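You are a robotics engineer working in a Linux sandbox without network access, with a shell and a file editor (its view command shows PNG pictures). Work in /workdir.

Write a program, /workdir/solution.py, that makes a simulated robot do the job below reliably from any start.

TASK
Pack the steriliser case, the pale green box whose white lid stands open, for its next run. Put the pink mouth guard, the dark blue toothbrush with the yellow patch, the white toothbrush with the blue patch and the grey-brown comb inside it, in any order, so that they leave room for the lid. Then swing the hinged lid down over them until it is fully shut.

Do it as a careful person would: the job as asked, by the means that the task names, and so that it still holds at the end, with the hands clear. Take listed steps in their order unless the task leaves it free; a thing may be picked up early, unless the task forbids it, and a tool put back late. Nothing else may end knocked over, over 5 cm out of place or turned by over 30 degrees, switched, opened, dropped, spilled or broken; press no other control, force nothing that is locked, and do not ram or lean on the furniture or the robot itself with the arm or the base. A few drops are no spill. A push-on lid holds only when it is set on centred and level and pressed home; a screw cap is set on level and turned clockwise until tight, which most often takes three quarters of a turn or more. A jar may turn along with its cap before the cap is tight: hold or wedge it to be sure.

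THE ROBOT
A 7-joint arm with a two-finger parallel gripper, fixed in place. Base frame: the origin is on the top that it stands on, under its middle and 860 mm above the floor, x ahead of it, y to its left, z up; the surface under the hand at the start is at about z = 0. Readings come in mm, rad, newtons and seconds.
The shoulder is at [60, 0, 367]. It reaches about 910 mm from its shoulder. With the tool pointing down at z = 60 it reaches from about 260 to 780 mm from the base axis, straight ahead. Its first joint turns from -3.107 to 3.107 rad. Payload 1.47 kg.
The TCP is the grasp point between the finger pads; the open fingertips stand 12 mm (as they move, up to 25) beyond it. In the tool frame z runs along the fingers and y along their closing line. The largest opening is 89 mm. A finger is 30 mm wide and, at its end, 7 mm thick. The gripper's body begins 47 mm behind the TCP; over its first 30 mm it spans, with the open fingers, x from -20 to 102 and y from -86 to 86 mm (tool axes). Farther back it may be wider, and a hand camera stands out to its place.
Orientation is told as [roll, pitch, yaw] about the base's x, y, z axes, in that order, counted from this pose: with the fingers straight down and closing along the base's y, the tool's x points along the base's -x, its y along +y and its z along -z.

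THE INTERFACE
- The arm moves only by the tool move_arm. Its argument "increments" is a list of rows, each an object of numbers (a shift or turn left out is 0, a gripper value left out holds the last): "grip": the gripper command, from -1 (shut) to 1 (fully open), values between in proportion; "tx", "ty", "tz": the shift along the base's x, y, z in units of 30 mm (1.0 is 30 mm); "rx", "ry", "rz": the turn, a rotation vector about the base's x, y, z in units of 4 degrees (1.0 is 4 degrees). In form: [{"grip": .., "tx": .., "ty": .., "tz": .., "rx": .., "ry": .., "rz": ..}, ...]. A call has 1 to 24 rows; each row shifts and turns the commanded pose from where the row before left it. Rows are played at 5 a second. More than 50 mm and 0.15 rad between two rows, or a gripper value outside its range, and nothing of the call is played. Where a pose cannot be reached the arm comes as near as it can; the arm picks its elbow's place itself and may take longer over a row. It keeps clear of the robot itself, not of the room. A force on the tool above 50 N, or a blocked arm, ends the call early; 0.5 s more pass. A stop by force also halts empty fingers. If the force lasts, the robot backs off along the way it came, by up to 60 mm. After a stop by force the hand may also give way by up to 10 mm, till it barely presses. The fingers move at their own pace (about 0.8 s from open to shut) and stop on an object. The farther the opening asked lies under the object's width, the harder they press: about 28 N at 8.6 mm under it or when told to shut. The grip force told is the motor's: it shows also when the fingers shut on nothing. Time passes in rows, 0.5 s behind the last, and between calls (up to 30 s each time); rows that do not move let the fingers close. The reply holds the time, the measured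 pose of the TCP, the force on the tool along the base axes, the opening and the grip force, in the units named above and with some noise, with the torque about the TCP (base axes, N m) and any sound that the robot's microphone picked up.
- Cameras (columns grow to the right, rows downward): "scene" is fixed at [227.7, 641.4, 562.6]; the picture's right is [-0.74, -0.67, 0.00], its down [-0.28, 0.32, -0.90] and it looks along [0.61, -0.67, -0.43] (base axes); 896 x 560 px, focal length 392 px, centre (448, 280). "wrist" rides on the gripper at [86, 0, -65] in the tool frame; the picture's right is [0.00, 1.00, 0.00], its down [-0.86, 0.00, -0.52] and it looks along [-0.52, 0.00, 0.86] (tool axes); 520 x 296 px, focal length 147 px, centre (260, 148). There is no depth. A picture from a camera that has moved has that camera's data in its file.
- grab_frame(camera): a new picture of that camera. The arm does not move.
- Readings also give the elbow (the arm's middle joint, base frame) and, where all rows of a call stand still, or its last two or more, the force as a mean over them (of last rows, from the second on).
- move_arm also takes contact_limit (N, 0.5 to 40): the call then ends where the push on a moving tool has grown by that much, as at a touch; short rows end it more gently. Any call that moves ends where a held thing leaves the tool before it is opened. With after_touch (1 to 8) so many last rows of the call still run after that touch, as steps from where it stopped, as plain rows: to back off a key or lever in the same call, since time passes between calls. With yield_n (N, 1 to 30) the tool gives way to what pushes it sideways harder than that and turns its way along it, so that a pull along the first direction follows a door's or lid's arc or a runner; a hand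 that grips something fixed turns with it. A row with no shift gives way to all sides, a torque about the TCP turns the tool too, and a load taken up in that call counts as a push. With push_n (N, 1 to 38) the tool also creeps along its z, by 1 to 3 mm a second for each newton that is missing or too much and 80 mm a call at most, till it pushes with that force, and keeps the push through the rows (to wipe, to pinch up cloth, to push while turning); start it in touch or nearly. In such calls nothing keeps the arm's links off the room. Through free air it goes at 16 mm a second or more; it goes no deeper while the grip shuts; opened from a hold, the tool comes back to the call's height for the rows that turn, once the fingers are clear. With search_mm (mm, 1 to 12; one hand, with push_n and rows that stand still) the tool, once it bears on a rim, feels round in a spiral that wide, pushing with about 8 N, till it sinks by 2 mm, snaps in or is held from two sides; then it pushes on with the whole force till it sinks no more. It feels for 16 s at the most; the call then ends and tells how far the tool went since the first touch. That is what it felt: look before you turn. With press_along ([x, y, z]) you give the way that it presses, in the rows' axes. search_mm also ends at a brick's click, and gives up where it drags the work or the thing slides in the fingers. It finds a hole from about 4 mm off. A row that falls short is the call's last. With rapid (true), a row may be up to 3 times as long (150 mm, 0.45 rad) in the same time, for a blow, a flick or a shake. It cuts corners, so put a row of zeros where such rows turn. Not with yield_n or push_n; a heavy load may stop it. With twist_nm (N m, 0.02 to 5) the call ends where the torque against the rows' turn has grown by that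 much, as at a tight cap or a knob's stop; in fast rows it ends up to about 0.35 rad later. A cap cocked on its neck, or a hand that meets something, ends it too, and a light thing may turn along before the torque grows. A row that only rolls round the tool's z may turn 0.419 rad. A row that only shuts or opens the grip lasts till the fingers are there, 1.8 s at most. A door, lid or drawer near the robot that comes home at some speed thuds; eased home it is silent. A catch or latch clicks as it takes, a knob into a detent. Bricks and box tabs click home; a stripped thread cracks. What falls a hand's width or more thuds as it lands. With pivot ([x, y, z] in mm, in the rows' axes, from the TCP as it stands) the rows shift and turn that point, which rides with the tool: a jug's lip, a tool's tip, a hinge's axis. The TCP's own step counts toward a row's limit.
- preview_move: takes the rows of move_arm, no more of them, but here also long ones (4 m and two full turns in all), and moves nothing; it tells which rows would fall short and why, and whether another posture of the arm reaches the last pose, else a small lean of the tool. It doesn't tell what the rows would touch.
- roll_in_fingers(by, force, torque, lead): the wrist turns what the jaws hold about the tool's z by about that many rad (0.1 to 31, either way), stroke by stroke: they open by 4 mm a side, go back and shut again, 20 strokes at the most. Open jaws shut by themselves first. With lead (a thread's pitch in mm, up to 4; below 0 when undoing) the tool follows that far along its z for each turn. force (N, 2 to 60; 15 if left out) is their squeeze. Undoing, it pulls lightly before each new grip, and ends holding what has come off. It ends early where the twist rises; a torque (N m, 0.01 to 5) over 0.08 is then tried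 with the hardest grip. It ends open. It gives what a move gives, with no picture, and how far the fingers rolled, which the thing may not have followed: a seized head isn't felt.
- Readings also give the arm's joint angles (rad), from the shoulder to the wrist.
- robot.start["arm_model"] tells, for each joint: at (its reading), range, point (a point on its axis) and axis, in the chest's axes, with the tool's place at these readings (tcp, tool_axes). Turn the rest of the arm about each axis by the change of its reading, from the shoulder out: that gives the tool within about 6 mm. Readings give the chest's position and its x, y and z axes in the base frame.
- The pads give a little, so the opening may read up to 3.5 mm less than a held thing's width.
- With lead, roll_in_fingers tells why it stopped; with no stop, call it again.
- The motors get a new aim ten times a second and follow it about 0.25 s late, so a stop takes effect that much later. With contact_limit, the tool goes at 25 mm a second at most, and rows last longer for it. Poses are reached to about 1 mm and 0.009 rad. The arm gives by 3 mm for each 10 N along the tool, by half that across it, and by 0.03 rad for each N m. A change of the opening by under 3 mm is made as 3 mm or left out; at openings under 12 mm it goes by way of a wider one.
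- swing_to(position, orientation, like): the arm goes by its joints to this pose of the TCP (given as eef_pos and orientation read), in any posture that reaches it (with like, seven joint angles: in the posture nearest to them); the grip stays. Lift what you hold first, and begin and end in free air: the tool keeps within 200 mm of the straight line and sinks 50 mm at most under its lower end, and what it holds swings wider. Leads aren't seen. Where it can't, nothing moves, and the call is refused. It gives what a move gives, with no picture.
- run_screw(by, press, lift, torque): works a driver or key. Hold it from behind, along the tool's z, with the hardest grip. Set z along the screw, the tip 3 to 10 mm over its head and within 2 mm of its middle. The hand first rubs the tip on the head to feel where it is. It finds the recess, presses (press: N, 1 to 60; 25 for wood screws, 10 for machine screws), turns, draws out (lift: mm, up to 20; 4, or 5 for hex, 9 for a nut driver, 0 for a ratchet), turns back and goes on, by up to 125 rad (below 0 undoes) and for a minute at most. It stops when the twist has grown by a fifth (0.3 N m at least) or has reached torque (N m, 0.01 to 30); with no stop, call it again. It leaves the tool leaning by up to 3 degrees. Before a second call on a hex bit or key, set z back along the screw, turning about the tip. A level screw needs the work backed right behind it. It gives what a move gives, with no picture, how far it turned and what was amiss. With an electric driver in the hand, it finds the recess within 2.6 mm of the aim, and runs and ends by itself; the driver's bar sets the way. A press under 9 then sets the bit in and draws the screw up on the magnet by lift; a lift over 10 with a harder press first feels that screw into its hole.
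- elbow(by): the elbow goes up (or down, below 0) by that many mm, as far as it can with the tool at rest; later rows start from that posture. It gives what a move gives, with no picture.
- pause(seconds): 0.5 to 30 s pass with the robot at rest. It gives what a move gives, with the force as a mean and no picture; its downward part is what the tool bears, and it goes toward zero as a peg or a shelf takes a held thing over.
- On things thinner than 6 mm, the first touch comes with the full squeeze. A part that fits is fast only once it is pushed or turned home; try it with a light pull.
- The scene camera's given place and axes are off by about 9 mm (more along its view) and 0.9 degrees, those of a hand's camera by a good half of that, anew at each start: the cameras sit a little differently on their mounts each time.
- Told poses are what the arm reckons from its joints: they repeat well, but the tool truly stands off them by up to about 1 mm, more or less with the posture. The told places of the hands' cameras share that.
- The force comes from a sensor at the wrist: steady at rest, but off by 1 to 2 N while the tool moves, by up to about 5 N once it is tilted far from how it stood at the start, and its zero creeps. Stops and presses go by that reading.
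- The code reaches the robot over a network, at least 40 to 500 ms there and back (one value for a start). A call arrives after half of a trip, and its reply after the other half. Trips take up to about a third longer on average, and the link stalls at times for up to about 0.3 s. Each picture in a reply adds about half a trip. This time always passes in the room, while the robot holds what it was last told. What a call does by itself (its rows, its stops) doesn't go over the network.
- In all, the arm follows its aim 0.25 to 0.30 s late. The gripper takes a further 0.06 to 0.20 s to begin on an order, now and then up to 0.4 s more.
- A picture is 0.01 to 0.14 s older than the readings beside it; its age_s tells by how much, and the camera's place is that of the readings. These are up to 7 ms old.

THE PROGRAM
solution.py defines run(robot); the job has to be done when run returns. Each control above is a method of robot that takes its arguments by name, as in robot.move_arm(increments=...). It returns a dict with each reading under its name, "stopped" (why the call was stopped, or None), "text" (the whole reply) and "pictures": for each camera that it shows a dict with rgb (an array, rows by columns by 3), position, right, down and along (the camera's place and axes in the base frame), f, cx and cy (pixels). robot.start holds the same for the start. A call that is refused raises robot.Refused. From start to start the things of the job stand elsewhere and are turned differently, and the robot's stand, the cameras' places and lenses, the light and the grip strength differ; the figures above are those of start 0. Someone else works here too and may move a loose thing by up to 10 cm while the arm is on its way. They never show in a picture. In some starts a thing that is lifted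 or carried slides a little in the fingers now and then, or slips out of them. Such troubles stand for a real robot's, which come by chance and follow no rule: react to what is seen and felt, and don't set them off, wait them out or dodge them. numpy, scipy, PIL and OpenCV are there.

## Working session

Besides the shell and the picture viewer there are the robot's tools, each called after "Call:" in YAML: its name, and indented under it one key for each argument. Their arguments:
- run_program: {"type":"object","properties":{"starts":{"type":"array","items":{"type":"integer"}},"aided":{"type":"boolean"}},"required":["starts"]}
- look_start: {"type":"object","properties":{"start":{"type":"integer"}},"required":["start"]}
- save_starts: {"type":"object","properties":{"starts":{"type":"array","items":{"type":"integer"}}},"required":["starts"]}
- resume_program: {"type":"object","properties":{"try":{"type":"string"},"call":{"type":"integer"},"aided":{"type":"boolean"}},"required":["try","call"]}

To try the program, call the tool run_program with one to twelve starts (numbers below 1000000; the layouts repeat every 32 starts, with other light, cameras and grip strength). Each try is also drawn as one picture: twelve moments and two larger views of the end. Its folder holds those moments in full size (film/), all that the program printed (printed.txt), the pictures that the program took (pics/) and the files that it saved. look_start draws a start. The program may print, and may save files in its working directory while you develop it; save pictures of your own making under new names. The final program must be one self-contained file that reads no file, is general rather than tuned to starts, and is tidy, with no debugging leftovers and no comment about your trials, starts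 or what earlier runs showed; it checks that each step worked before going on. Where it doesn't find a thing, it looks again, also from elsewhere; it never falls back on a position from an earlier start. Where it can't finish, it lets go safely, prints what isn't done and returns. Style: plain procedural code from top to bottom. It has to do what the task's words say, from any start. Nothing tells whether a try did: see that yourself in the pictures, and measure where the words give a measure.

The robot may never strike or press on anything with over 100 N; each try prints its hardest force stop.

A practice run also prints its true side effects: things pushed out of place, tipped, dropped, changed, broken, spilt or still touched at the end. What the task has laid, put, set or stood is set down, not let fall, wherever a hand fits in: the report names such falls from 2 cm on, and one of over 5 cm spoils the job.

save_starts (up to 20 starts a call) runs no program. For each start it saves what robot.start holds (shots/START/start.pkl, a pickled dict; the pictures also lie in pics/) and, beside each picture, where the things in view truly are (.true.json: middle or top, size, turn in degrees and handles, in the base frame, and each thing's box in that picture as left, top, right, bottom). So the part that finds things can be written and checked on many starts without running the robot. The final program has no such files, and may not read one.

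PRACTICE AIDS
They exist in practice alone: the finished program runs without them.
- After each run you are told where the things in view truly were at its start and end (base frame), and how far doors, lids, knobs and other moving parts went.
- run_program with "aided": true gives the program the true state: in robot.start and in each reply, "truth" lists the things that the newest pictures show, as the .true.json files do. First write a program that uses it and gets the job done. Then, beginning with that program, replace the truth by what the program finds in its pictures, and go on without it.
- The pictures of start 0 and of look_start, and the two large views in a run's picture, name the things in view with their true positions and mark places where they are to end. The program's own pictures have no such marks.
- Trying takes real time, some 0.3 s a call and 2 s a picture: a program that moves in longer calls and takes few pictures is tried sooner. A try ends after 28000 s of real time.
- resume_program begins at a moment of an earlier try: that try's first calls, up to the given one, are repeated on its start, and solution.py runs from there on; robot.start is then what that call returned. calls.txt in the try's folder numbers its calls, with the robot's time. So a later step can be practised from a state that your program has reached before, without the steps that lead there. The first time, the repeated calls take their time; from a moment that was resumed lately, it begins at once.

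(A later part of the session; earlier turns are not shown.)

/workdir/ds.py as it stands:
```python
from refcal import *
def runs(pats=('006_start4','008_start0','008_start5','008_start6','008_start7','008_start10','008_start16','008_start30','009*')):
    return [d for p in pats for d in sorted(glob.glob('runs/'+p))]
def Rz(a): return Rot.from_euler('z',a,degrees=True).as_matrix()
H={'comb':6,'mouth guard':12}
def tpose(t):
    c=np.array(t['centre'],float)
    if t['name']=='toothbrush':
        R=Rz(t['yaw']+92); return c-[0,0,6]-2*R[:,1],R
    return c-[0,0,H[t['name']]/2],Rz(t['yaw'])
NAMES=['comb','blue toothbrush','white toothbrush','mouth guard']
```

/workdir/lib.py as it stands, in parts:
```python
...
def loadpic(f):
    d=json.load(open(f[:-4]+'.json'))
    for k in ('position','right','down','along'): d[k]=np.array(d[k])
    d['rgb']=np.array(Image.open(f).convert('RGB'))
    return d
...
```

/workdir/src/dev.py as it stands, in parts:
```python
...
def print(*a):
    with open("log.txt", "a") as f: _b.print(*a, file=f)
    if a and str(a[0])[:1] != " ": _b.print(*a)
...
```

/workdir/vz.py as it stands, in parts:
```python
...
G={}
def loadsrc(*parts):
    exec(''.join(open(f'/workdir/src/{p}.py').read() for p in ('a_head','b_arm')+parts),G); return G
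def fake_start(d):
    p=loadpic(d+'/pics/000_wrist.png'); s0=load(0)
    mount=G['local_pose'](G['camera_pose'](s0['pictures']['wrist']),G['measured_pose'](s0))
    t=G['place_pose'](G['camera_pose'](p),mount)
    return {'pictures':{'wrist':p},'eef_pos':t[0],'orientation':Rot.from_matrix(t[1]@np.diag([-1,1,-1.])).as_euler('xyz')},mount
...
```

Call:
run_program:
  starts: [100,101,102,103,104,105,106,107,108,109,110,111]

```text
start 100: the program ran to its end; ended at 306 s after 146 calls; force stops 0; side effects: none; picture: runs/024_start100/film.png
truly, at the start (base frame, mm): mouth guard middle [264.0, 92.0, 6.0], turned 153.0 degrees; UV steriliser middle [474.0, -206.0, 35.0], turned -117.0 degrees; toothbrush middle [492.0, -49.0, 6.0], turned -92.0 degrees; toothbrush middle [459.0, 13.0, 6.0], turned -92.0 degrees; comb middle [654.0, 53.0, 3.0], turned 5.0 degrees; UV steriliser lid middle [547.0, -244.0, 145.0], turned to 100.1 degrees (shut 0.0, open 105.0); UV steriliser start button middle [394.0, -216.0, 35.0], slid to -0.0 (shut 0.0, open 3.0); red gel nail stand middle [250.0, -230.0, 13.0], turned 180.0 degrees; nail lamp start button middle [180.0, -440.0, 94.0], slid to -0.0 (shut 0.0, open 3.0); nail lamp middle [180.0, -438.0, 46.0], turned 180.0 degrees; gold ring middle [620.0, -190.0, 3.0], turned 180.0 degrees; make-up remover bottle middle [440.0, -550.0, 674.0], turned 180.0 degrees; teal gel nail stand middle [150.0, -180.0, 13.0], turned 180.0 degrees; sun lotion bottle middle [355.0, -550.0, 681.0], turned -173.0 degrees; sonic fluid bottle middle [525.0, -550.0, 666.0], turned 173.0 degrees
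truly, at the end (base frame, mm): UV steriliser middle [474.0, -206.0, 35.0], turned -117.0 degrees; UV steriliser lid middle [468.0, -203.0, 76.0], turned to -0.0 degrees (shut 0.0, open 105.0); UV steriliser start button middle [394.0, -216.0, 35.0], slid to -0.0 (shut 0.0, open 3.0); UV steriliser cord middle [537.0, -274.0, 31.0]; UV steriliser plug middle [548.0, -306.0, 22.0], turned -179.0 degrees; gold ring middle [620.0, -190.0, 3.0], turned 180.0 degrees; red gel nail stand middle [250.0, -230.0, 13.0], turned 180.0 degrees; brass hoop middle [610.0, -280.0, 3.0], turned 180.0 degrees; ultrasonic bath start button middle [715.0, -333.0, 55.0], slid to -0.0 (shut 0.0, open 3.0); silver bangle middle [710.0, -250.0, 4.0], turned 180.0 degrees; teal gel nail stand middle [150.0, -180.0, 13.0], turned 180.0 degrees; nail lamp start button middle [180.0, -440.0, 94.0], slid to -0.0 (shut 0.0, open 3.0); water jug middle [790.0, -120.0, 73.0], turned 70.0 degrees; ultrasonic bath lid middle [750.0, -423.0, 114.0], turned to -0.0 degrees (shut 0.0, open 105.0); nail lamp middle [180.0, -438.0, 46.0], turned 180.0 degrees; ultrasonic bath middle [750.0, -419.0, 55.0], turned 180.0 degrees
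truly, parts that move: UV steriliser lid turns from 0 (shut) to 105 (open) degrees: 100.1 at the start, -0 to 100.3 on the way, -0 at the end; UV steriliser start button slides from 0 (shut) to 3 (open) mm: -0 at the start, -0 to -0 on the way, -0 at the end; nail lamp start button slides from 0 (shut) to 3 (open) mm: -0 at the start, -0 to -0 on the way, -0 at the end; ultrasonic bath start button slides from 0 (shut) to 3 (open) mm: -0 at the start, -0 to -0 on the way, -0 at the end; ultrasonic bath lid turns from 0 (shut) to 105 (open) degrees: -0 at the start, -0 to -0 on the way, -0 at the end; nail drawer slides from 0 (shut) to 400 (open) mm: 0 at the start, 0 to 0 on the way, 0 at the end; battery drawer slides from 0 (shut) to 400 (open) mm: 0 at the start, 0 to 0 on the way, 0 at the end
The case is packed and its lid is shut.

start 101: the program ran to its end; ended at 326 s after 148 calls; force stops 0; side effects: none; picture: runs/024_start101/film.png
truly, at the start (base frame, mm): mouth guard middle [226.0, -191.0, 6.0], turned 60.0 degrees; UV steriliser middle [191.0, -505.0, 35.0], turned -140.0 degrees; toothbrush middle [384.0, -454.0, 6.0], turned -137.0 degrees; toothbrush middle [405.0, -386.0, 6.0], turned -137.0 degrees; comb middle [611.0, -481.0, 3.0], turned -114.0 degrees; UV steriliser lid middle [245.0, -568.0, 145.0], turned to 100.1 degrees (shut 0.0, open 105.0)
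truly, at the end (base frame, mm): UV steriliser middle [191.0, -505.0, 35.0], turned -140.0 degrees; UV steriliser lid middle [187.0, -500.0, 76.0], turned to -0.0 degrees (shut 0.0, open 105.0); UV steriliser cord middle [256.0, -579.0, 36.0]; UV steriliser plug middle [195.0, -613.0, 22.0], turned 134.0 degrees; red gel nail stand middle [85.0, -410.0, 13.0], turned 135.0 degrees; teal gel nail stand middle [49.0, -304.0, 13.0], turned 135.0 degrees; nail lamp middle [-112.0, -508.0, 46.0], turned 135.0 degrees; nail polish bottle middle [-71.0, -311.0, 36.0], turned 135.0 degrees; brass hoop middle [304.0, -700.0, 3.0], turned 135.0 degrees; gold ring middle [375.0, -643.0, 3.0], turned 135.0 degrees; nail polish bottle middle [-42.0, -255.0, 36.0], turned 155.0 degrees; ultrasonic bath start button middle [341.0, -812.0, 55.0], slid to -0.0 (shut 0.0, open 3.0); silver bangle middle [396.0, -750.0, 4.0], turned 135.0 degrees
truly, parts that move: UV steriliser lid turns from 0 (shut) to 105 (open) degrees: 100.1 at the start, -0 to 100.3 on the way, -0 at the end; ultrasonic bath lid turns from 0 (shut) to 105 (open) degrees: -0 at the start, -0 to -0 on the way, -0 at the end; ultrasonic bath start button slides from 0 (shut) to 3 (open) mm: -0 at the start, -0 to -0 on the way, -0 at the end; nail drawer slides from 0 (shut) to 400 (open) mm: 0 at the start, 0 to 0 on the way, 0 at the end; battery drawer slides from 0 (shut) to 400 (open) mm: 0 at the start, 0 to 0 on the way, 0 at the end; wax warmer dial turns from 0 (shut) to 240 (open) degrees: 0 at the start, 0 to 0 on the way, 0 at the end; UV steriliser start button slides from 0 (shut) to 3 (open) mm: -0 at the start, -0 to -0 on the way, -0 at the end
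The case is packed and its lid is shut.

start 102: the program ran to its end; ended at 389 s after 156 calls; force stops 0; side effects: none; picture: runs/024_start102/film.png
truly, at the start (base frame, mm): mouth guard middle [191.0, -79.0, 6.0], turned 174.0 degrees; UV steriliser middle [395.0, -274.0, 38.0], turned 70.0 degrees; toothbrush middle [442.0, -49.0, 6.0], turned -92.0 degrees; toothbrush middle [409.0, 13.0, 6.0], turned -92.0 degrees; comb middle [585.0, 90.0, 3.0], turned -145.0 degrees; UV steriliser lid middle [318.0, -243.0, 148.0], turned to 100.7 degrees (shut 0.0, open 105.0); gold ring middle [570.0, -190.0, 3.0], turned 180.0 degrees; water jug middle [740.0, -120.0, 73.0], turned 70.0 degrees; brass hoop middle [560.0, -280.0, 3.0], turned 180.0 degrees; UV steriliser cord middle [355.0, -342.0, 19.0]
truly, at the end (base frame, mm): UV steriliser middle [393.0, -274.0, 38.0], turned 70.0 degrees; UV steriliser lid middle [400.0, -276.0, 79.0], turned to -0.0 degrees (shut 0.0, open 105.0); UV steriliser cord middle [352.0, -342.0, 19.0]; brass hoop middle [560.0, -280.0, 3.0], turned 180.0 degrees; UV steriliser plug middle [349.0, -465.0, 21.0], turned -178.0 degrees; gold ring middle [570.0, -190.0, 3.0], turned 180.0 degrees; ultrasonic bath start button middle [665.0, -333.0, 55.0], slid to -0.0 (shut 0.0, open 3.0); ultrasonic bath lid middle [700.0, -423.0, 114.0], turned to -0.0 degrees (shut 0.0, open 105.0); silver bangle middle [660.0, -250.0, 4.0], turned 180.0 degrees; red gel nail stand middle [200.0, -230.0, 13.0], turned 180.0 degrees; ultrasonic bath middle [700.0, -419.0, 55.0], turned 180.0 degrees; nail lamp start button middle [130.0, -440.0, 94.0], slid to -0.0 (shut 0.0, open 3.0); water jug middle [740.0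, -120.0, 73.0], turned 70.0 degrees; nail lamp middle [130.0, -438.0, 46.0], turned 180.0 degrees; ultrasonic bath plug middle [650.0, -614.0, 130.0], turned 180.0 degrees; teal gel nail stand middle [100.0, -180.0, 13.0], turned 180.0 degrees
truly, parts that move: UV steriliser lid turns from 0 (shut) to 105 (open) degrees: 100.7 at the start, -0 to 100.8 on the way, -0 at the end; ultrasonic bath start button slides from 0 (shut) to 3 (open) mm: -0 at the start, -0 to -0 on the way, -0 at the end; ultrasonic bath lid turns from 0 (shut) to 105 (open) degrees: -0 at the start, -0 to -0 on the way, -0 at the end; nail drawer slides from 0 (shut) to 400 (open) mm: 0 at the start, 0 to 0 on the way, 0 at the end; UV steriliser start button slides from 0 (shut) to 3 (open) mm: -0 at the start, -0 to -0 on the way, -0 at the end; nail lamp start button slides from 0 (shut) to 3 (open) mm: -0 at the start, -0 to -0 on the way, -0 at the end
The case is packed and its lid is shut.

start 103: the program ran to its end; ended at 288 s after 144 calls; force stops 0; side effects: comb was dropped, not set down; comb was let fall 8 cm into its place; picture: runs/024_start103/film.png
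truly, at the start (base frame, mm): mouth guard middle [97.0, -187.0, 6.0], turned 20.0 degrees; UV steriliser middle [121.0, -487.0, 35.0], turned 87.0 degrees; toothbrush middle [314.0, -383.0, 6.0], turned -137.0 degrees; toothbrush middle [334.0, -315.0, 6.0], turned -137.0 degrees; comb middle [389.0, -199.0, 3.0], turned -31.0 degrees; UV steriliser lid middle [38.0, -483.0, 145.0], turned to 100.1 degrees (shut 0.0, open 105.0); nail lamp start button middle [-184.0, -438.0, 94.0], slid to -0.0 (shut 0.0, open 3.0); nail lamp middle [-182.0, -437.0, 46.0], turned 135.0 degrees; nail lamp plug middle [-342.0, -526.0, 130.0], turned 135.0 degrees; UV steriliser cord middle [26.0, -539.0, 14.0]; UV steriliser plug middle [-49.0, -615.0, 22.0], turned 135.0 degrees; red gel nail stand middle [14.0, -339.0, 13.0], turned 135.0 degrees; UV steriliser start button middle [190.0, -445.0, 35.0], slid to -0.0 (shut 0.0, open 3.0)
truly, at the end (base frame, mm): UV steriliser middle [121.0, -487.0, 35.0], turned 87.0 degrees; UV steriliser lid middle [127.0, -488.0, 76.0], turned to -0.0 degrees (shut 0.0, open 105.0); UV steriliser cord middle [26.0, -539.0, 14.0]; brass hoop middle [233.0, -629.0, 3.0], turned 135.0 degrees; gold ring middle [304.0, -573.0, 3.0], turned 135.0 degrees; red gel nail stand middle [14.0, -339.0, 13.0], turned 135.0 degrees; UV steriliser plug middle [-49.0, -616.0, 22.0], turned 135.0 degrees; silver bangle middle [325.0, -679.0, 4.0], turned 135.0 degrees; nail lamp start button middle [-184.0, -438.0, 94.0], slid to -0.0 (shut 0.0, open 3.0); water jug middle [474.0, -643.0, 73.0], turned 25.0 degrees; teal gel nail stand middle [-21.0, -233.0, 13.0], turned 135.0 degrees; ultrasonic bath middle [234.0, -826.0, 55.0], turned 135.0 degrees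; nail lamp middle [-182.0, -437.0, 46.0], turned 135.0 degrees
truly, parts that move: UV steriliser lid turns from 0 (shut) to 105 (open) degrees: 100.1 at the start, -0 to 100.2 on the way, -0 at the end; nail lamp start button slides from 0 (shut) to 3 (open) mm: -0 at the start, -0 to -0 on the way, -0 at the end; UV steriliser start button slides from 0 (shut) to 3 (open) mm: -0 at the start, -0 to -0 on the way, -0 at the end; ultrasonic bath start button slides from 0 (shut) to 3 (open) mm: -0 at the start, -0 to -0 on the way, -0 at the end; ultrasonic bath lid turns from 0 (shut) to 105 (open) degrees: -0 at the start, -0 to -0 on the way, -0 at the end; wax warmer dial turns from 0 (shut) to 240 (open) degrees: 0 at the start, 0 to 0 on the way, 0 at the end
The comb slipped out of the fingers.
Not done: the comb fell into the case instead of being set down.
The case is packed and its lid is shut.

start 104: the program ran to its end; ended at 309 s after 150 calls; force stops 0; side effects: none; picture: runs/024_start104/film.png
truly, at the start (base frame, mm): mouth guard middle [286.0, 383.0, 6.0], turned -154.0 degrees; UV steriliser middle [462.0, 112.0, 35.0], turned 145.0 degrees; toothbrush middle [348.0, 278.0, 6.0], turned -47.0 degrees; toothbrush middle [280.0, 299.0, 6.0], turned -47.0 degrees; comb middle [394.0, 537.0, 3.0], turned 41.0 degrees; UV steriliser lid middle [414.0, 45.0, 145.0], turned to 100.1 degrees (shut 0.0, open 105.0); UV steriliser start button middle [464.0, 193.0, 35.0], slid to -0.0 (shut 0.0, open 3.0)
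truly, at the end (base frame, mm): UV steriliser middle [461.0, 112.0, 35.0], turned 145.0 degrees; UV steriliser lid middle [465.0, 117.0, 76.0], turned to -0.0 degrees (shut 0.0, open 105.0); UV steriliser start button middle [463.0, 193.0, 35.0], slid to -0.0 (shut 0.0, open 3.0); UV steriliser cord middle [475.0, -3.0, 18.0]; brass hoop middle [594.0, 198.0, 3.0], turned -135.0 degrees; gold ring middle [537.0, 269.0, 3.0], turned -135.0 degrees; ultrasonic bath start button middle [706.0, 235.0, 55.0], slid to -0.0 (shut 0.0, open 3.0); silver bangle middle [643.0, 290.0, 4.0], turned -135.0 degrees; UV steriliser plug middle [579.0, -84.0, 22.0], turned -133.0 degrees; ultrasonic bath lid middle [794.0, 196.0, 114.0], turned to -0.0 degrees (shut 0.0, open 105.0); red gel nail stand middle [304.0, -21.0, 13.0], turned -135.0 degrees; water jug middle [608.0, 439.0, 73.0], turned 115.0 degrees; ultrasonic bath middle [791.0, 199.0, 55.0], turned -135.0 degrees; nail lamp start button middle [403.0, -219.0, 94.0], slid to -0.0 (shut 0.0, open 3.0); nail lamp middle [402.0, -218.0, 46.0], turned -135.0 degrees; teal gel nail stand middle [198.0, -57.0, 13.0], turned -135.0 degrees
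truly, parts that move: UV steriliser lid turns from 0 (shut) to 105 (open) degrees: 100.1 at the start, 0 to 102.7 on the way, -0 at the end; UV steriliser start button slides from 0 (shut) to 3 (open) mm: -0 at the start, -0 to -0 on the way, -0 at the end; ultrasonic bath start button slides from 0 (shut) to 3 (open) mm: -0 at the start, -0 to -0 on the way, -0 at the end; ultrasonic bath lid turns from 0 (shut) to 105 (open) degrees: -0 at the start, -0 to -0 on the way, -0 at the end; nail lamp start button slides from 0 (shut) to 3 (open) mm: -0 at the start, -0 to -0 on the way, -0 at the end; nail drawer slides from 0 (shut) to 400 (open) mm: 0 at the start, 0 to 0 on the way, 0 at the end
The case is packed and its lid is shut.

start 105: the program ran to its end; ended at 346 s after 155 calls; force stops 0; side effects: none; picture: runs/024_start105/film.png
truly, at the start (base frame, mm): mouth guard middle [177.0, 355.0, 6.0], turned 71.0 degrees; UV steriliser middle [469.0, 179.0, 35.0], turned 164.0 degrees; toothbrush middle [383.0, 314.0, 6.0], turned -47.0 degrees; toothbrush middle [315.0, 334.0, 6.0], turned -47.0 degrees; comb middle [367.0, 463.0, 3.0], turned 59.0 degrees; UV steriliser lid middle [446.0, 98.0, 145.0], turned to 100.7 degrees (shut 0.0, open 105.0); UV steriliser cord middle [499.0, 37.0, 10.0]; nail lamp start button middle [438.0, -184.0, 94.0], slid to -0.0 (shut 0.0, open 3.0); UV steriliser start button middle [445.0, 255.0, 35.0], slid to -0.0 (shut 0.0, open 3.0); UV steriliser plug middle [608.0, -36.0, 21.0], turned -112.0 degrees; red gel nail stand middle [339.0, 14.0, 13.0], turned -135.0 degrees; nail lamp middle [437.0, -182.0, 46.0], turned -135.0 degrees
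truly, at the end (base frame, mm): UV steriliser middle [469.0, 177.0, 35.0], turned 164.0 degrees; UV steriliser lid middle [471.0, 183.0, 76.0], turned to -0.0 degrees (shut 0.0, open 105.0); UV steriliser start button middle [444.0, 254.0, 35.0], slid to -0.0 (shut 0.0, open 3.0); gold ring middle [573.0, 304.0, 3.0], turned -135.0 degrees; brass hoop middle [629.0, 233.0, 3.0], turned -135.0 degrees; UV steriliser cord middle [499.0, 36.0, 10.0]; ultrasonic bath start button middle [741.0, 270.0, 55.0], slid to -0.0 (shut 0.0, open 3.0); silver bangle middle [679.0, 325.0, 4.0], turned -135.0 degrees; water jug middle [643.0, 474.0, 73.0], turned 115.0 degrees; red gel nail stand middle [339.0, 14.0, 13.0], turned -135.0 degrees; UV steriliser plug middle [608.0, -36.0, 21.0], turned -112.0 degrees; ultrasonic bath lid middle [829.0, 231.0, 114.0], turned to -0.0 degrees (shut 0.0, open 105.0); ultrasonic bath middle [826.0, 235.0, 55.0], turned -135.0 degrees; teal gel nail stand middle [233.0, -21.0, 13.0], turned -135.0 degrees; nail lamp start button middle [438.0, -184.0, 94.0], slid to -0.0 (shut 0.0, open 3.0)
truly, parts that move: UV steriliser lid turns from 0 (shut) to 105 (open) degrees: 100.7 at the start, -0 to 103.1 on the way, -0 at the end; nail lamp start button slides from 0 (shut) to 3 (open) mm: -0 at the start, -0 to -0 on the way, -0 at the end; UV steriliser start button slides from 0 (shut) to 3 (open) mm: -0 at the start, -0 to -0 on the way, -0 at the end; ultrasonic bath start button slides from 0 (shut) to 3 (open) mm: -0 at the start, -0 to -0 on the way, -0 at the end; ultrasonic bath lid turns from 0 (shut) to 105 (open) degrees: -0 at the start, -0 to -0 on the way, -0 at the end
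The case is packed and its lid is shut.

start 106: the program ran to its end; ended at 333 s after 157 calls; force stops 0; side effects: uv box was pushed out of place; picture: runs/024_start106/film.png
truly, at the start (base frame, mm): mouth guard middle [236.0, 219.0, 6.0], turned -36.0 degrees; UV steriliser middle [409.0, 192.0, 35.0], turned -127.0 degrees; toothbrush middle [383.0, 314.0, 6.0], turned -47.0 degrees; toothbrush middle [315.0, 334.0, 6.0], turned -47.0 degrees; comb middle [426.0, 515.0, 3.0], turned 88.0 degrees; UV steriliser lid middle [474.0, 142.0, 145.0], turned to 100.0 degrees (shut 0.0, open 105.0)
truly, at the end (base frame, mm): UV steriliser middle [456.0, 165.0, 35.0], turned -133.0 degrees; UV steriliser lid middle [451.0, 170.0, 76.0], turned to -0.0 degrees (shut 0.0, open 105.0); UV steriliser start button middle [376.0, 178.0, 35.0], slid to -0.0 (shut 0.0, open 3.0); UV steriliser cord middle [513.0, 86.0, 47.0]; UV steriliser plug middle [504.0, 55.0, 21.0], turned -140.0 degrees; gold ring middle [573.0, 304.0, 3.0], turned -135.0 degrees; red gel nail stand middle [339.0, 14.0, 13.0], turned -135.0 degrees; brass hoop middle [629.0, 233.0, 3.0], turned -135.0 degrees; teal gel nail stand middle [233.0, -21.0, 13.0], turned -135.0 degrees; silver bangle middle [679.0, 325.0, 4.0], turned -135.0 degrees; ultrasonic bath start button middle [741.0, 270.0, 55.0], slid to -0.0 (shut 0.0, open 3.0); water jug middle [643.0, 474.0, 73.0], turned 115.0 degrees; nail lamp start button middle [438.0, -184.0, 94.0], slid to -0.0 (shut 0.0, open 3.0); ultrasonic bath lid middle [829.0, 231.0, 114.0], turned to -0.0 degrees (shut 0.0, open 105.0); nail lamp middle [437.0, -182.0, 46.0], turned -135.0 degrees
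truly, parts that move: UV steriliser lid turns from 0 (shut) to 105 (open) degrees: 100 at the start, -0 to 100.3 on the way, -0 at the end; UV steriliser start button slides from 0 (shut) to 3 (open) mm: -0 at the start, -0 to -0 on the way, -0 at the end; ultrasonic bath start button slides from 0 (shut) to 3 (open) mm: -0 at the start, -0 to -0 on the way, -0 at the end; nail lamp start button slides from 0 (shut) to 3 (open) mm: -0 at the start, -0 to -0 on the way, -0 at the end; ultrasonic bath lid turns from 0 (shut) to 105 (open) degrees: -0 at the start, -0 to -0 on the way, -0 at the end
The case is packed and its lid is shut.

start 107: the program ran to its end; ended at 417 s after 189 calls; force stops 0; side effects: none; picture: runs/024_start107/film.png
truly, at the start (base frame, mm): mouth guard middle [267.0, 84.0, 6.0], turned -34.0 degrees; UV steriliser middle [472.0, -302.0, 39.0], turned -85.0 degrees; toothbrush middle [542.0, -49.0, 6.0], turned -92.0 degrees; toothbrush middle [509.0, 13.0, 6.0], turned -92.0 degrees; comb middle [702.0, 8.0, 3.0], turned -91.0 degrees; UV steriliser lid middle [557.0, -291.0, 148.0], turned to 102.4 degrees (shut 0.0, open 105.0); red gel nail stand middle [300.0, -230.0, 13.0], turned 180.0 degrees; gold ring middle [670.0, -190.0, 3.0], turned 180.0 degrees; teal gel nail stand middle [200.0, -180.0, 13.0], turned 180.0 degrees; brass hoop middle [660.0, -280.0, 3.0], turned 180.0 degrees
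truly, at the end (base frame, mm): UV steriliser middle [472.0, -301.0, 39.0], turned -86.0 degrees; UV steriliser lid middle [466.0, -300.0, 80.0], turned to -0.0 degrees (shut 0.0, open 105.0); UV steriliser cord middle [515.0, -384.0, 19.0]; UV steriliser plug middle [449.0, -480.0, 21.0], turned 168.0 degrees; nail lamp start button middle [230.0, -440.0, 94.0], slid to -0.0 (shut 0.0, open 3.0); red gel nail stand middle [300.0, -230.0, 13.0], turned 180.0 degrees; nail lamp middle [230.0, -438.0, 46.0], turned 180.0 degrees; brass hoop middle [660.0, -280.0, 3.0], turned 180.0 degrees; teal gel nail stand middle [200.0, -180.0, 13.0], turned 180.0 degrees; gold ring middle [670.0, -190.0, 3.0], turned 180.0 degrees; nail polish bottle middle [120.0, -270.0, 36.0], turned 180.0 degrees; ultrasonic bath start button middle [765.0, -333.0, 55.0], slid to -0.0 (shut 0.0, open 3.0); ultrasonic bath lid middle [800.0, -423.0, 114.0], turned to -0.0 degrees (shut 0.0, open 105.0); nail polish bottle middle [100.0, -210.0, 36.0], turned -160.0 degrees; silver bangle middle [760.0, -250.0, 4.0], turned 180.0 degrees; ultrasonic bath middle [800.0, -419.0, 55.0], turned 180.0 degrees
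truly, parts that move: UV steriliser lid turns from 0 (shut) to 105 (open) degrees: 102.4 at the start, -0 to 104 on the way, -0 at the end; ultrasonic bath start button slides from 0 (shut) to 3 (open) mm: -0 at the start, -0 to -0 on the way, -0 at the end; nail lamp start button slides from 0 (shut) to 3 (open) mm: -0 at the start, -0 to -0 on the way, -0 at the end; ultrasonic bath lid turns from 0 (shut) to 105 (open) degrees: -0 at the start, -0 to -0 on the way, -0 at the end; nail drawer slides from 0 (shut) to 400 (open) mm: 0 at the start, 0 to 0 on the way, 0 at the end; battery drawer slides from 0 (shut) to 400 (open) mm: 0 at the start, 0 to 0 on the way, 0 at the end; wax warmer dial turns from 0 (shut) to 240 (open) degrees: 0 at the start, 0 to 0 on the way, 0 at the end; UV steriliser start button slides from 0 (shut) to 3 (open) mm: -0 at the start, -0 to -0 on the way, -0 at the end
The mouth guard slipped out of the fingers.
The case is packed and its lid is shut.

start 108: the program ran to its end; ended at 331 s after 154 calls; force stops 0; side effects: uv box plug tipped; picture: runs/024_start108/film.png
truly, at the start (base frame, mm): mouth guard middle [258.0, 164.0, 6.0], turned -173.0 degrees; UV steriliser middle [458.0, 109.0, 38.0], turned 127.0 degrees; toothbrush middle [383.0, 314.0, 6.0], turned -47.0 degrees; toothbrush middle [315.0, 334.0, 6.0], turned -47.0 degrees; comb middle [361.0, 463.0, 3.0], turned -42.0 degrees; UV steriliser lid middle [387.0, 58.0, 147.0], turned to 103.7 degrees (shut 0.0, open 105.0); UV steriliser start button middle [484.0, 185.0, 37.0], slid to -0.0 (shut 0.0, open 3.0); UV steriliser cord middle [446.0, 34.0, 19.0]; UV steriliser plug middle [422.0, -4.0, 22.0], turned -135.0 degrees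; red gel nail stand middle [339.0, 14.0, 13.0], turned -135.0 degrees; gold ring middle [573.0, 304.0, 3.0], turned -135.0 degrees
truly, at the end (base frame, mm): UV steriliser middle [457.0, 108.0, 38.0], turned 128.0 degrees; UV steriliser lid middle [462.0, 113.0, 79.0], turned to -0.0 degrees (shut 0.0, open 105.0); UV steriliser start button middle [482.0, 185.0, 37.0], slid to -0.0 (shut 0.0, open 3.0); UV steriliser cord middle [445.0, 29.0, 17.0]; UV steriliser plug middle [371.0, -11.0, 29.0], turned -69.0 degrees; brass hoop middle [629.0, 233.0, 3.0], turned -135.0 degrees; red gel nail stand middle [339.0, 14.0, 13.0], turned -135.0 degrees; gold ring middle [573.0, 304.0, 3.0], turned -135.0 degrees; ultrasonic bath start button middle [741.0, 270.0, 55.0], slid to -0.0 (shut 0.0, open 3.0); nail lamp start button middle [438.0, -184.0, 94.0], slid to -0.0 (shut 0.0, open 3.0); silver bangle middle [679.0, 325.0, 4.0], turned -135.0 degrees; ultrasonic bath lid middle [829.0, 231.0, 114.0], turned to -0.0 degrees (shut 0.0, open 105.0); nail lamp middle [437.0, -182.0, 46.0], turned -135.0 degrees; teal gel nail stand middle [233.0, -21.0, 13.0], turned -135.0 degrees; ultrasonic bath middle [826.0, 235.0, 55.0], turned -135.0 degrees; water jug middle [643.0, 474.0, 73.0], turned 115.0 degrees
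truly, parts that move: UV steriliser lid turns from 0 (shut) to 105 (open) degrees: 103.7 at the start, -0 to 105 on the way, -0 at the end; UV steriliser start button slides from 0 (shut) to 3 (open) mm: -0 at the start, -0 to -0 on the way, -0 at the end; ultrasonic bath start button slides from 0 (shut) to 3 (open) mm: -0 at the start, -0 to -0 on the way, -0 at the end; nail lamp start button slides from 0 (shut) to 3 (open) mm: -0 at the start, -0 to -0 on the way, -0 at the end; ultrasonic bath lid turns from 0 (shut) to 105 (open) degrees: -0 at the start, -0 to -0 on the way, -0 at the end
The case is packed and its lid is shut.

start 109: the program ran to its end; ended at 386 s after 152 calls; force stops 0; side effects: none; picture: runs/024_start109/film.png
truly, at the start (base frame, mm): mouth guard middle [269.0, -27.0, 6.0], turned 19.0 degrees; UV steriliser middle [551.0, -322.0, 35.0], turned 170.0 degrees; toothbrush middle [593.0, -49.0, 6.0], turned -92.0 degrees; toothbrush middle [559.0, 14.0, 6.0], turned -92.0 degrees; comb middle [451.0, 94.0, 3.0], turned 14.0 degrees; UV steriliser lid middle [536.0, -403.0, 145.0], turned to 100.1 degrees (shut 0.0, open 105.0); nail lamp start button middle [280.0, -440.0, 94.0], slid to -0.0 (shut 0.0, open 3.0); red gel nail stand middle [350.0, -230.0, 13.0], turned -180.0 degrees; nail lamp middle [280.0, -438.0, 46.0], turned -180.0 degrees; teal gel nail stand middle [250.0, -180.0, 13.0], turned -180.0 degrees; nail polish bottle middle [170.0, -270.0, 36.0], turned -180.0 degrees; UV steriliser plug middle [500.0, -470.0, 22.0], turned -180.0 degrees; nail polish bottle middle [150.0, -210.0, 36.0], turned -160.0 degrees; sun lotion bottle middle [455.0, -550.0, 681.0], turned -173.0 degrees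; make-up remover bottle middle [540.0, -550.0, 674.0], turned -180.0 degrees
truly, at the end (base frame, mm): UV steriliser middle [551.0, -326.0, 35.0], turned 169.0 degrees; UV steriliser lid middle [552.0, -319.0, 76.0], turned to -0.0 degrees (shut 0.0, open 105.0); UV steriliser cord middle [516.0, -416.0, 44.0]; brass hoop middle [710.0, -280.0, 3.0], turned -180.0 degrees; UV steriliser plug middle [500.0, -470.0, 22.0], turned -180.0 degrees; gold ring middle [720.0, -190.0, 3.0], turned -180.0 degrees; ultrasonic bath start button middle [815.0, -333.0, 55.0], slid to -0.0 (shut 0.0, open 3.0); red gel nail stand middle [350.0, -230.0, 13.0], turned -180.0 degrees; ultrasonic bath lid middle [850.0, -423.0, 114.0], turned to -0.0 degrees (shut 0.0, open 105.0); silver bangle middle [810.0, -250.0, 4.0], turned 180.0 degrees; ultrasonic bath middle [850.0, -419.0, 55.0], turned -180.0 degrees; nail lamp middle [280.0, -438.0, 46.0], turned -180.0 degrees; water jug middle [890.0, -120.0, 73.0], turned 70.0 degrees; teal gel nail stand middle [250.0, -180.0, 13.0], turned -180.0 degrees
truly, parts that move: UV steriliser lid turns from 0 (shut) to 105 (open) degrees: 100.1 at the start, 0 to 105 on the way, -0 at the end; nail lamp start button slides from 0 (shut) to 3 (open) mm: -0 at the start, -0 to -0 on the way, -0 at the end; UV steriliser start button slides from 0 (shut) to 3 (open) mm: -0 at the start, -0 to -0 on the way, -0 at the end; ultrasonic bath start button slides from 0 (shut) to 3 (open) mm: -0 at the start, -0 to -0 on the way, -0 at the end; ultrasonic bath lid turns from 0 (shut) to 105 (open) degrees: -0 at the start, -0 to -0 on the way, -0 at the end; nail drawer slides from 0 (shut) to 400 (open) mm: 0 at the start, 0 to 0 on the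 way, 0 at the end; wax warmer dial turns from 0 (shut) to 240 (open) degrees: 0 at the start, 0 to 0 on the way, 0 at the end; battery drawer slides from 0 (shut) to 400 (open) mm: 0 at the start, 0 to 0 on the way, 0 at the end
The case is packed and its lid is shut.

start 110: the program ran to its end; ended at 296 s after 147 calls; force stops 0; side effects: none; picture: runs/024_start110/film.png
truly, at the start (base frame, mm): mouth guard middle [315.0, -22.0, 6.0], turned 69.0 degrees; UV steriliser middle [562.0, -221.0, 35.0], turned -172.0 degrees; toothbrush middle [592.0, -49.0, 6.0], turned -92.0 degrees; toothbrush middle [559.0, 13.0, 6.0], turned -92.0 degrees; comb middle [419.0, 80.0, 3.0], turned -22.0 degrees; UV steriliser lid middle [574.0, -303.0, 145.0], turned to 100.0 degrees (shut 0.0, open 105.0)
truly, at the end (base frame, mm): UV steriliser middle [563.0, -225.0, 35.0], turned -172.0 degrees; UV steriliser lid middle [562.0, -219.0, 76.0], turned to -0.0 degrees (shut 0.0, open 105.0); UV steriliser start button middle [509.0, -165.0, 35.0], slid to -0.0 (shut 0.0, open 3.0); gold ring middle [720.0, -190.0, 3.0], turned 180.0 degrees; UV steriliser cord middle [541.0, -367.0, 16.0]; brass hoop middle [710.0, -280.0, 3.0], turned 180.0 degrees; red gel nail stand middle [350.0, -230.0, 13.0], turned 180.0 degrees; ultrasonic bath start button middle [815.0, -333.0, 55.0], slid to -0.0 (shut 0.0, open 3.0); silver bangle middle [810.0, -250.0, 4.0], turned 180.0 degrees; UV steriliser plug middle [500.0, -471.0, 22.0], turned -180.0 degrees; water jug middle [890.0, -120.0, 73.0], turned 70.0 degrees; teal gel nail stand middle [250.0, -180.0, 13.0], turned 180.0 degrees; ultrasonic bath lid middle [850.0, -423.0, 114.0], turned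 to -0.0 degrees (shut 0.0, open 105.0); nail lamp start button middle [280.0, -440.0, 94.0], slid to -0.0 (shut 0.0, open 3.0); ultrasonic bath middle [850.0, -419.0, 55.0], turned 180.0 degrees; nail lamp middle [280.0, -438.0, 46.0], turned 180.0 degrees
truly, parts that move: UV steriliser lid turns from 0 (shut) to 105 (open) degrees: 100 at the start, -0 to 101.5 on the way, -0 at the end; UV steriliser start button slides from 0 (shut) to 3 (open) mm: -0 at the start, -0 to -0 on the way, -0 at the end; ultrasonic bath start button slides from 0 (shut) to 3 (open) mm: -0 at the start, -0 to -0 on the way, -0 at the end; ultrasonic bath lid turns from 0 (shut) to 105 (open) degrees: -0 at the start, -0 to -0 on the way, -0 at the end; nail lamp start button slides from 0 (shut) to 3 (open) mm: -0 at the start, -0 to -0 on the way, -0 at the end; nail drawer slides from 0 (shut) to 400 (open) mm: 0 at the start, 0 to 0 on the way, 0 at the end; wax warmer dial turns from 0 (shut) to 240 (open) degrees: 0 at the start, 0 to 0 on the way, 0 at the end
The case is packed and its lid is shut.

start 111: the program ran to its end; ended at 321 s after 145 calls; force stops 0; side effects: none; picture: runs/024_start111/film.png
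truly, at the start (base frame, mm): mouth guard middle [261.0, -27.0, 6.0], turned 134.0 degrees; UV steriliser middle [539.0, -349.0, 35.0], turned 179.0 degrees; toothbrush middle [592.0, -49.0, 6.0], turned -92.0 degrees; toothbrush middle [559.0, 13.0, 6.0], turned -92.0 degrees; comb middle [505.0, 95.0, 3.0], turned -4.0 degrees; UV steriliser lid middle [537.0, -432.0, 145.0], turned to 100.1 degrees (shut 0.0, open 105.0); nail lamp start button middle [280.0, -440.0, 94.0], slid to -0.0 (shut 0.0, open 3.0); red gel nail stand middle [350.0, -230.0, 13.0], turned 180.0 degrees; nail lamp middle [280.0, -438.0, 46.0], turned 180.0 degrees; teal gel nail stand middle [250.0, -180.0, 13.0], turned 180.0 degrees; nail polish bottle middle [170.0, -270.0, 36.0], turned 180.0 degrees; nail polish bottle middle [150.0, -210.0, 36.0], turned -160.0 degrees; nail lamp plug middle [230.0, -614.0, 130.0], turned 180.0 degrees
truly, at the end (base frame, mm): UV steriliser middle [539.0, -349.0, 35.0], turned 179.0 degrees; UV steriliser lid middle [539.0, -343.0, 76.0], turned to -0.0 degrees (shut 0.0, open 105.0); UV steriliser plug middle [499.0, -471.0, 22.0], turned 180.0 degrees; UV steriliser cord middle [514.0, -448.0, 10.0]; brass hoop middle [710.0, -280.0, 3.0], turned 180.0 degrees; red gel nail stand middle [350.0, -230.0, 13.0], turned 180.0 degrees; gold ring middle [720.0, -190.0, 3.0], turned 180.0 degrees; nail lamp start button middle [280.0, -440.0, 94.0], slid to -0.0 (shut 0.0, open 3.0); ultrasonic bath start button middle [815.0, -333.0, 55.0], slid to -0.0 (shut 0.0, open 3.0); ultrasonic bath lid middle [850.0, -423.0, 114.0], turned to -0.0 degrees (shut 0.0, open 105.0); nail lamp middle [280.0, -438.0, 46.0], turned 180.0 degrees; silver bangle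 middle [810.0, -250.0, 4.0], turned 180.0 degrees; ultrasonic bath middle [850.0, -419.0, 55.0], turned 180.0 degrees; teal gel nail stand middle [250.0, -180.0, 13.0], turned 180.0 degrees; ultrasonic bath plug middle [800.0, -614.0, 130.0], turned 180.0 degrees; water jug middle [890.0, -120.0, 73.0], turned 70.0 degrees
truly, parts that move: UV steriliser lid turns from 0 (shut) to 105 (open) degrees: 100.1 at the start, -0 to 100.3 on the way, -0 at the end; nail lamp start button slides from 0 (shut) to 3 (open) mm: -0 at the start, -0 to -0 on the way, -0 at the end; ultrasonic bath start button slides from 0 (shut) to 3 (open) mm: -0 at the start, -0 to -0 on the way, -0 at the end; UV steriliser start button slides from 0 (shut) to 3 (open) mm: -0 at the start, -0 to -0 on the way, -0 at the end; ultrasonic bath lid turns from 0 (shut) to 105 (open) degrees: -0 at the start, -0 to -0 on the way, -0 at the end; nail drawer slides from 0 (shut) to 400 (open) mm: 0 at the start, 0 to 0 on the way, 0 at the end; wax warmer dial turns from 0 (shut) to 240 (open) degrees: 0 at the start, 0 to 0 on the way, 0 at the end; battery drawer slides from 0 (shut) to 400 (open) mm: 0 at the start, 0 to 0 on the way, 0 at the end
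The case is packed and its lid is shut.
```

```bash
cd /workdir; awk '{printf "%s:%s%s ", $1, $2, substr($4,1,1)}' runs/024_start106/calls.txt; echo; ls runs/024_start106/pics | grep png | tr '\n' ' '; cat mont.py | head -20
```

```text
1:2.8s 2:4.1p 3:5.8m 4:6.1g 5:7.0p 6:9.6m 7:9.8g 8:13.4p 9:15.1m 10:17.9m 11:18.1g 12:20.7p 13:26.9m 14:27.1g 15:28.5p 16:31.3m 17:32.6m 18:34.1m 19:35.4m 20:36.7m 21:39.1m 22:39.9p 23:41.3m 24:53.3m 25:55.0m 26:55.2g 27:60.3m 28:65.5m 29:66.8m 30:68.1m 31:70.3m 32:70.5p 33:72.3m 34:74.0m 35:74.3g 36:80.6p 37:82.2m 38:84.1m 39:84.5g 40:87.6p 41:93.7m 42:94.1g 43:96.5p 44:99.4m 45:101.5m 46:102.8m 47:104.3m 48:106.0m 49:108.3m 50:109.1p 51:110.6m 52:115.8m 53:116.1g 54:116.7p 55:118.9m 56:119.1g 57:119.9p 58:121.1m 59:121.3g 60:123.1p 61:124.7m 62:128.2m 63:128.5g 64:134.1m 65:139.5m 66:140.8m 67:142.3m 68:144.8m 69:145.0p 70:147.2m 71:149.2m 72:149.5g 73:152.3p 74:154.1m 75:156.3m 76:156.5g 77:158.0p 78:164.2m 79:164.4g 80:165.5p 81:168.3m 82:169.6m 83:171.1m 84:172.5m 85:174.1m 86:176.4m 87:177.2p 88:178.6m 89:186.8m 90:187.1g 91:191.4m 92:197.0m 93:199.8m 94:201.2m 95:202.6m 96:204.8m 97:205.0p 98:206.8m 99:208.8m 100:209.0g 101:211.6p 102:213.2m 103:215.4m 104:215.6g 105:216.9p 106:223.2m 107:223.5g 108:224.4p 109:226.7m 110:227.0g 111:228.0p 112:234.7m 113:235.0g 114:236.0p 115:238.7m 116:240.1m 117:241.8m 118:242.8m 119:244.4m 120:246.9m 121:250.8p 122:252.8m 123:260.1m 124:260.4g 125:267.9m 126:273.7m 127:275.1m 128:276.7m 129:278.8m 130:279.1p 131:282.8m 132:284.4m 133:284.6g 134:287.0p 135:288.2m 136:288.4g 137:290.8m 138:291.1p 139:292.8m 140:295.5m 141:302.7m 142:308.2m 143:313.9m 144:315.6m 145:317.0m 146:318.9m 147:322.1m 148:327.2m 149:328.5m 150:330.7m 151:333.1m 
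000_scene.png 000_wrist.png 005_wrist.png 008_wrist.png 013_wrist.png 018_wrist.png 033_wrist.png 045_wrist.png 050_wrist.png 055_wrist.png 069_wrist.png 072_wrist.png 075_wrist.png 080_wrist.png 091_wrist.png 096_wrist.png 100_wrist.png 113_wrist.png 125_wrist.png 129_wrist.png 133_wrist.png 136_wrist.png 139_wrist.png 152_wrist.png 163_wrist.png 166_wrist.png import sys
from PIL import Image,ImageDraw
def mont(files,out,cols=3,w=600):
    ims=[Image.open(f).convert('RGB') for f in files]
    h=int(w*ims[0].size[1]/ims[0].size[0])
    rows=(len(ims)+cols-1)//cols
    M=Image.new('RGB',(cols*w,rows*h))
    for i,(im,f) in enumerate(zip(ims,files)):
        im=im.resize((w,h),Image.LANCZOS); ImageDraw.Draw(im).text((3,3),f[-34:],fill=(255,255,0))
        M.paste(im,((i%cols)*w,(i//cols)*h))
    M.save(out)
if __name__=='__main__':
    mont(sys.argv[4:],sys.argv[1],int(sys.argv[2]),int(sys.argv[3]))
```

View /workdir/runs/024_start106/film.png

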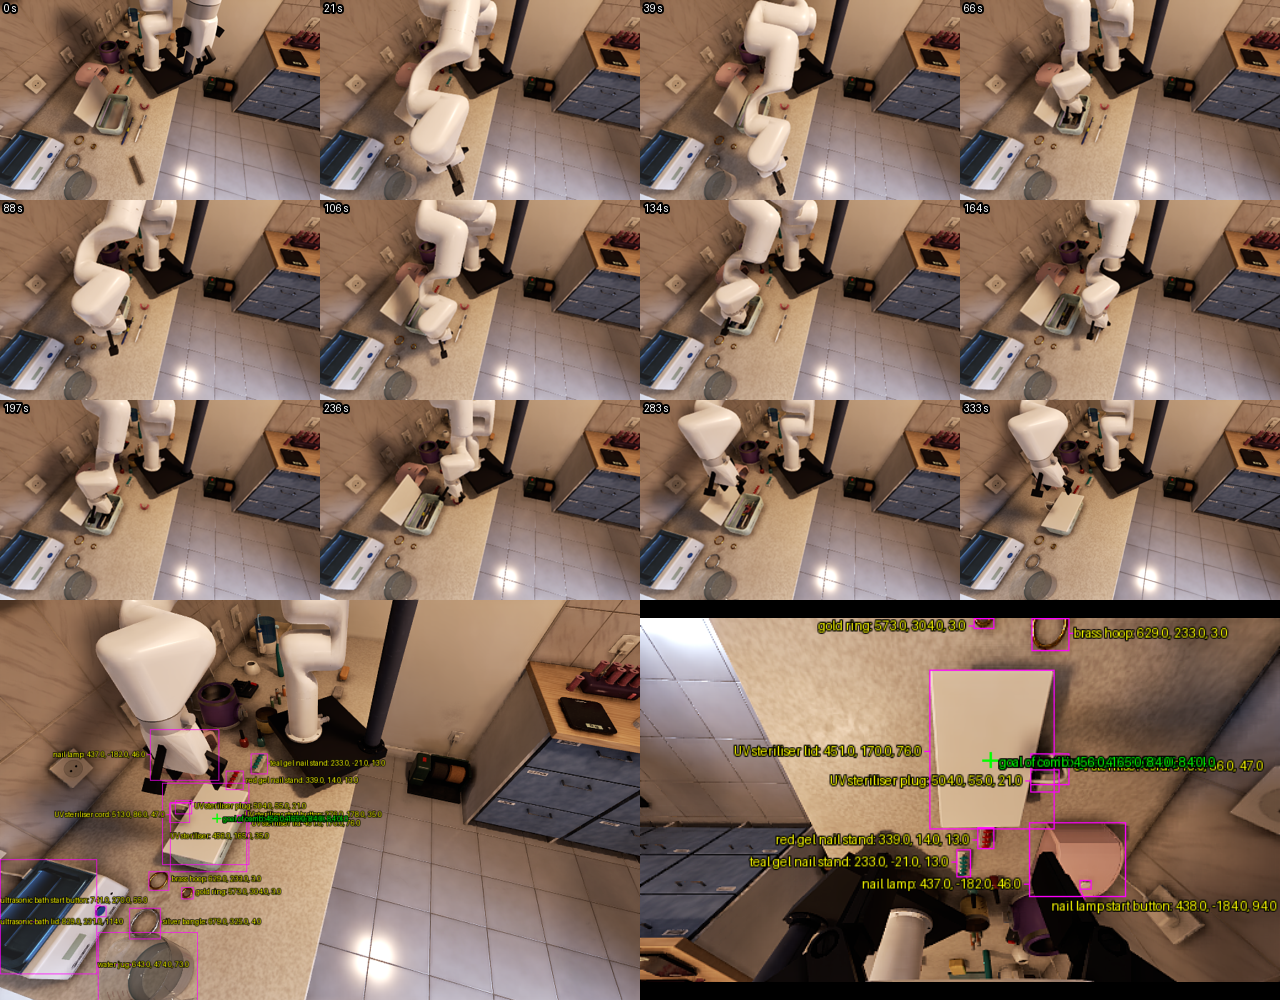

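```bash
cd /workdir && d=runs/024_start106/pics; ./py mont.py v/m.jpg 3 520 $d/045_wrist.png $d/050_wrist.png $d/055_wrist.png $d/069_wrist.png $d/072_wrist.png $d/080_wrist.png; ./py - <<'E'
from vz import *
loadsrc('c1_match'); d='runs/024_start106'
st,mount=fake_start(d); c=G['camera_correction'](st,loadpic(d+'/pics/005_wrist.png')); print(c)
for k in (8,45,50,55,69,72,75,80):
    p=loadpic(d+'/pics/%03d_wrist.png'%k); t=G['place_pose'](G['camera_pose'](p),mount)
    v=G['without_hand'](G['make_view'](p,c[1]),t,89 if k<50 else 12)
    s=G['search_case'](v,[]) if k in (8,45,72,75) else None
    print(k,t[0].round(),t[1][:,0].round(2),t[1][:,2].round(2), s and (round(s[0],2),s[1]['state'][:3].round(),np.degrees(s[1]['state'][3:]).round(1)))
E
grep "way\|release blue\|grasp blue toothbrush (" runs/023_start42/log.txt | head -8
```

```text
(np.float64(0.8639741540659409), array([-3.50701179, -8.24038503, -5.9829834 ]))
8 [414. 187. 266.] [0.6 0.8 0. ] [-0.    0.01 -1.  ] (np.float64(0.65), array([408., 193.,   1.]), array([232.2,  -0. ,   1. , 101. ]))
45 [396. 202. 265.] [0.61 0.79 0.  ] [ 0.01 -0.01 -1.  ] (np.float64(0.67), array([407., 193.,   1.]), array([2.327e+02, 1.000e-01, 1.000e+00, 1.013e+02]))
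50 [428. 373. 190.] [ 0.24  0.96 -0.14] [-0.04 -0.13 -0.99] None
55 [424. 355.  57.] [ 0.24  0.96 -0.14] [-0.04 -0.13 -0.99] None
69 [419. 253. 139.] [ 0.6   0.8  -0.08] [ 0.17 -0.23 -0.96] None
72 [395. 202. 266.] [ 0.61  0.8  -0.  ] [ 0.01 -0.01 -1.  ] (np.float64(0.66), array([452., 167.,   1.]), array([227.5,   0. ,   0.8, 101.2]))
75 [415. 147. 266.] [ 0.67  0.74 -0.  ] [ 0.01 -0.01 -1.  ] (np.float64(0.65), array([452., 167.,   1.]), array([226.8,  -0. ,   0.7, 101.4]))
80 [473. 229. 139.] [ 0.68  0.73 -0.08] [ 0.14 -0.24 -0.96] None
  way [[424.0, 514.0, 128.0], [387.0, 207.0, 128.0], [387.0, 207.0, 128.0], [387.0, 207.0, 128.0]]
  grasp blue toothbrush ([57.0, 0.0], 30, 0, -8, 0, 10) 40.2 twist 31
  grasp blue toothbrush ([57.0, 0.0], 30, 0, -8, 0, 13) 33.3 twist 31
  grasp blue toothbrush ([57.0, 0.0], 15, 0, 0, -3, 9) 32.3 twist 21
  grasp blue toothbrush ([57.0, 0.0], 15, 0, 0, -7, 9) 29.8 twist 16
  release blue toothbrush (180, 0, -15, [-56.0, 17.0, 47.0], 8, 18, 8)
  way [[410.0, 357.0, 132.0], [421.0, 252.0, 132.0], [421.0, 252.0, 132.0], [421.0, 252.0, 132.0]]
  release blue toothbrush (180, 0, -15, [-49.0, 17.0, 47.0], 8, 18, 8)
```

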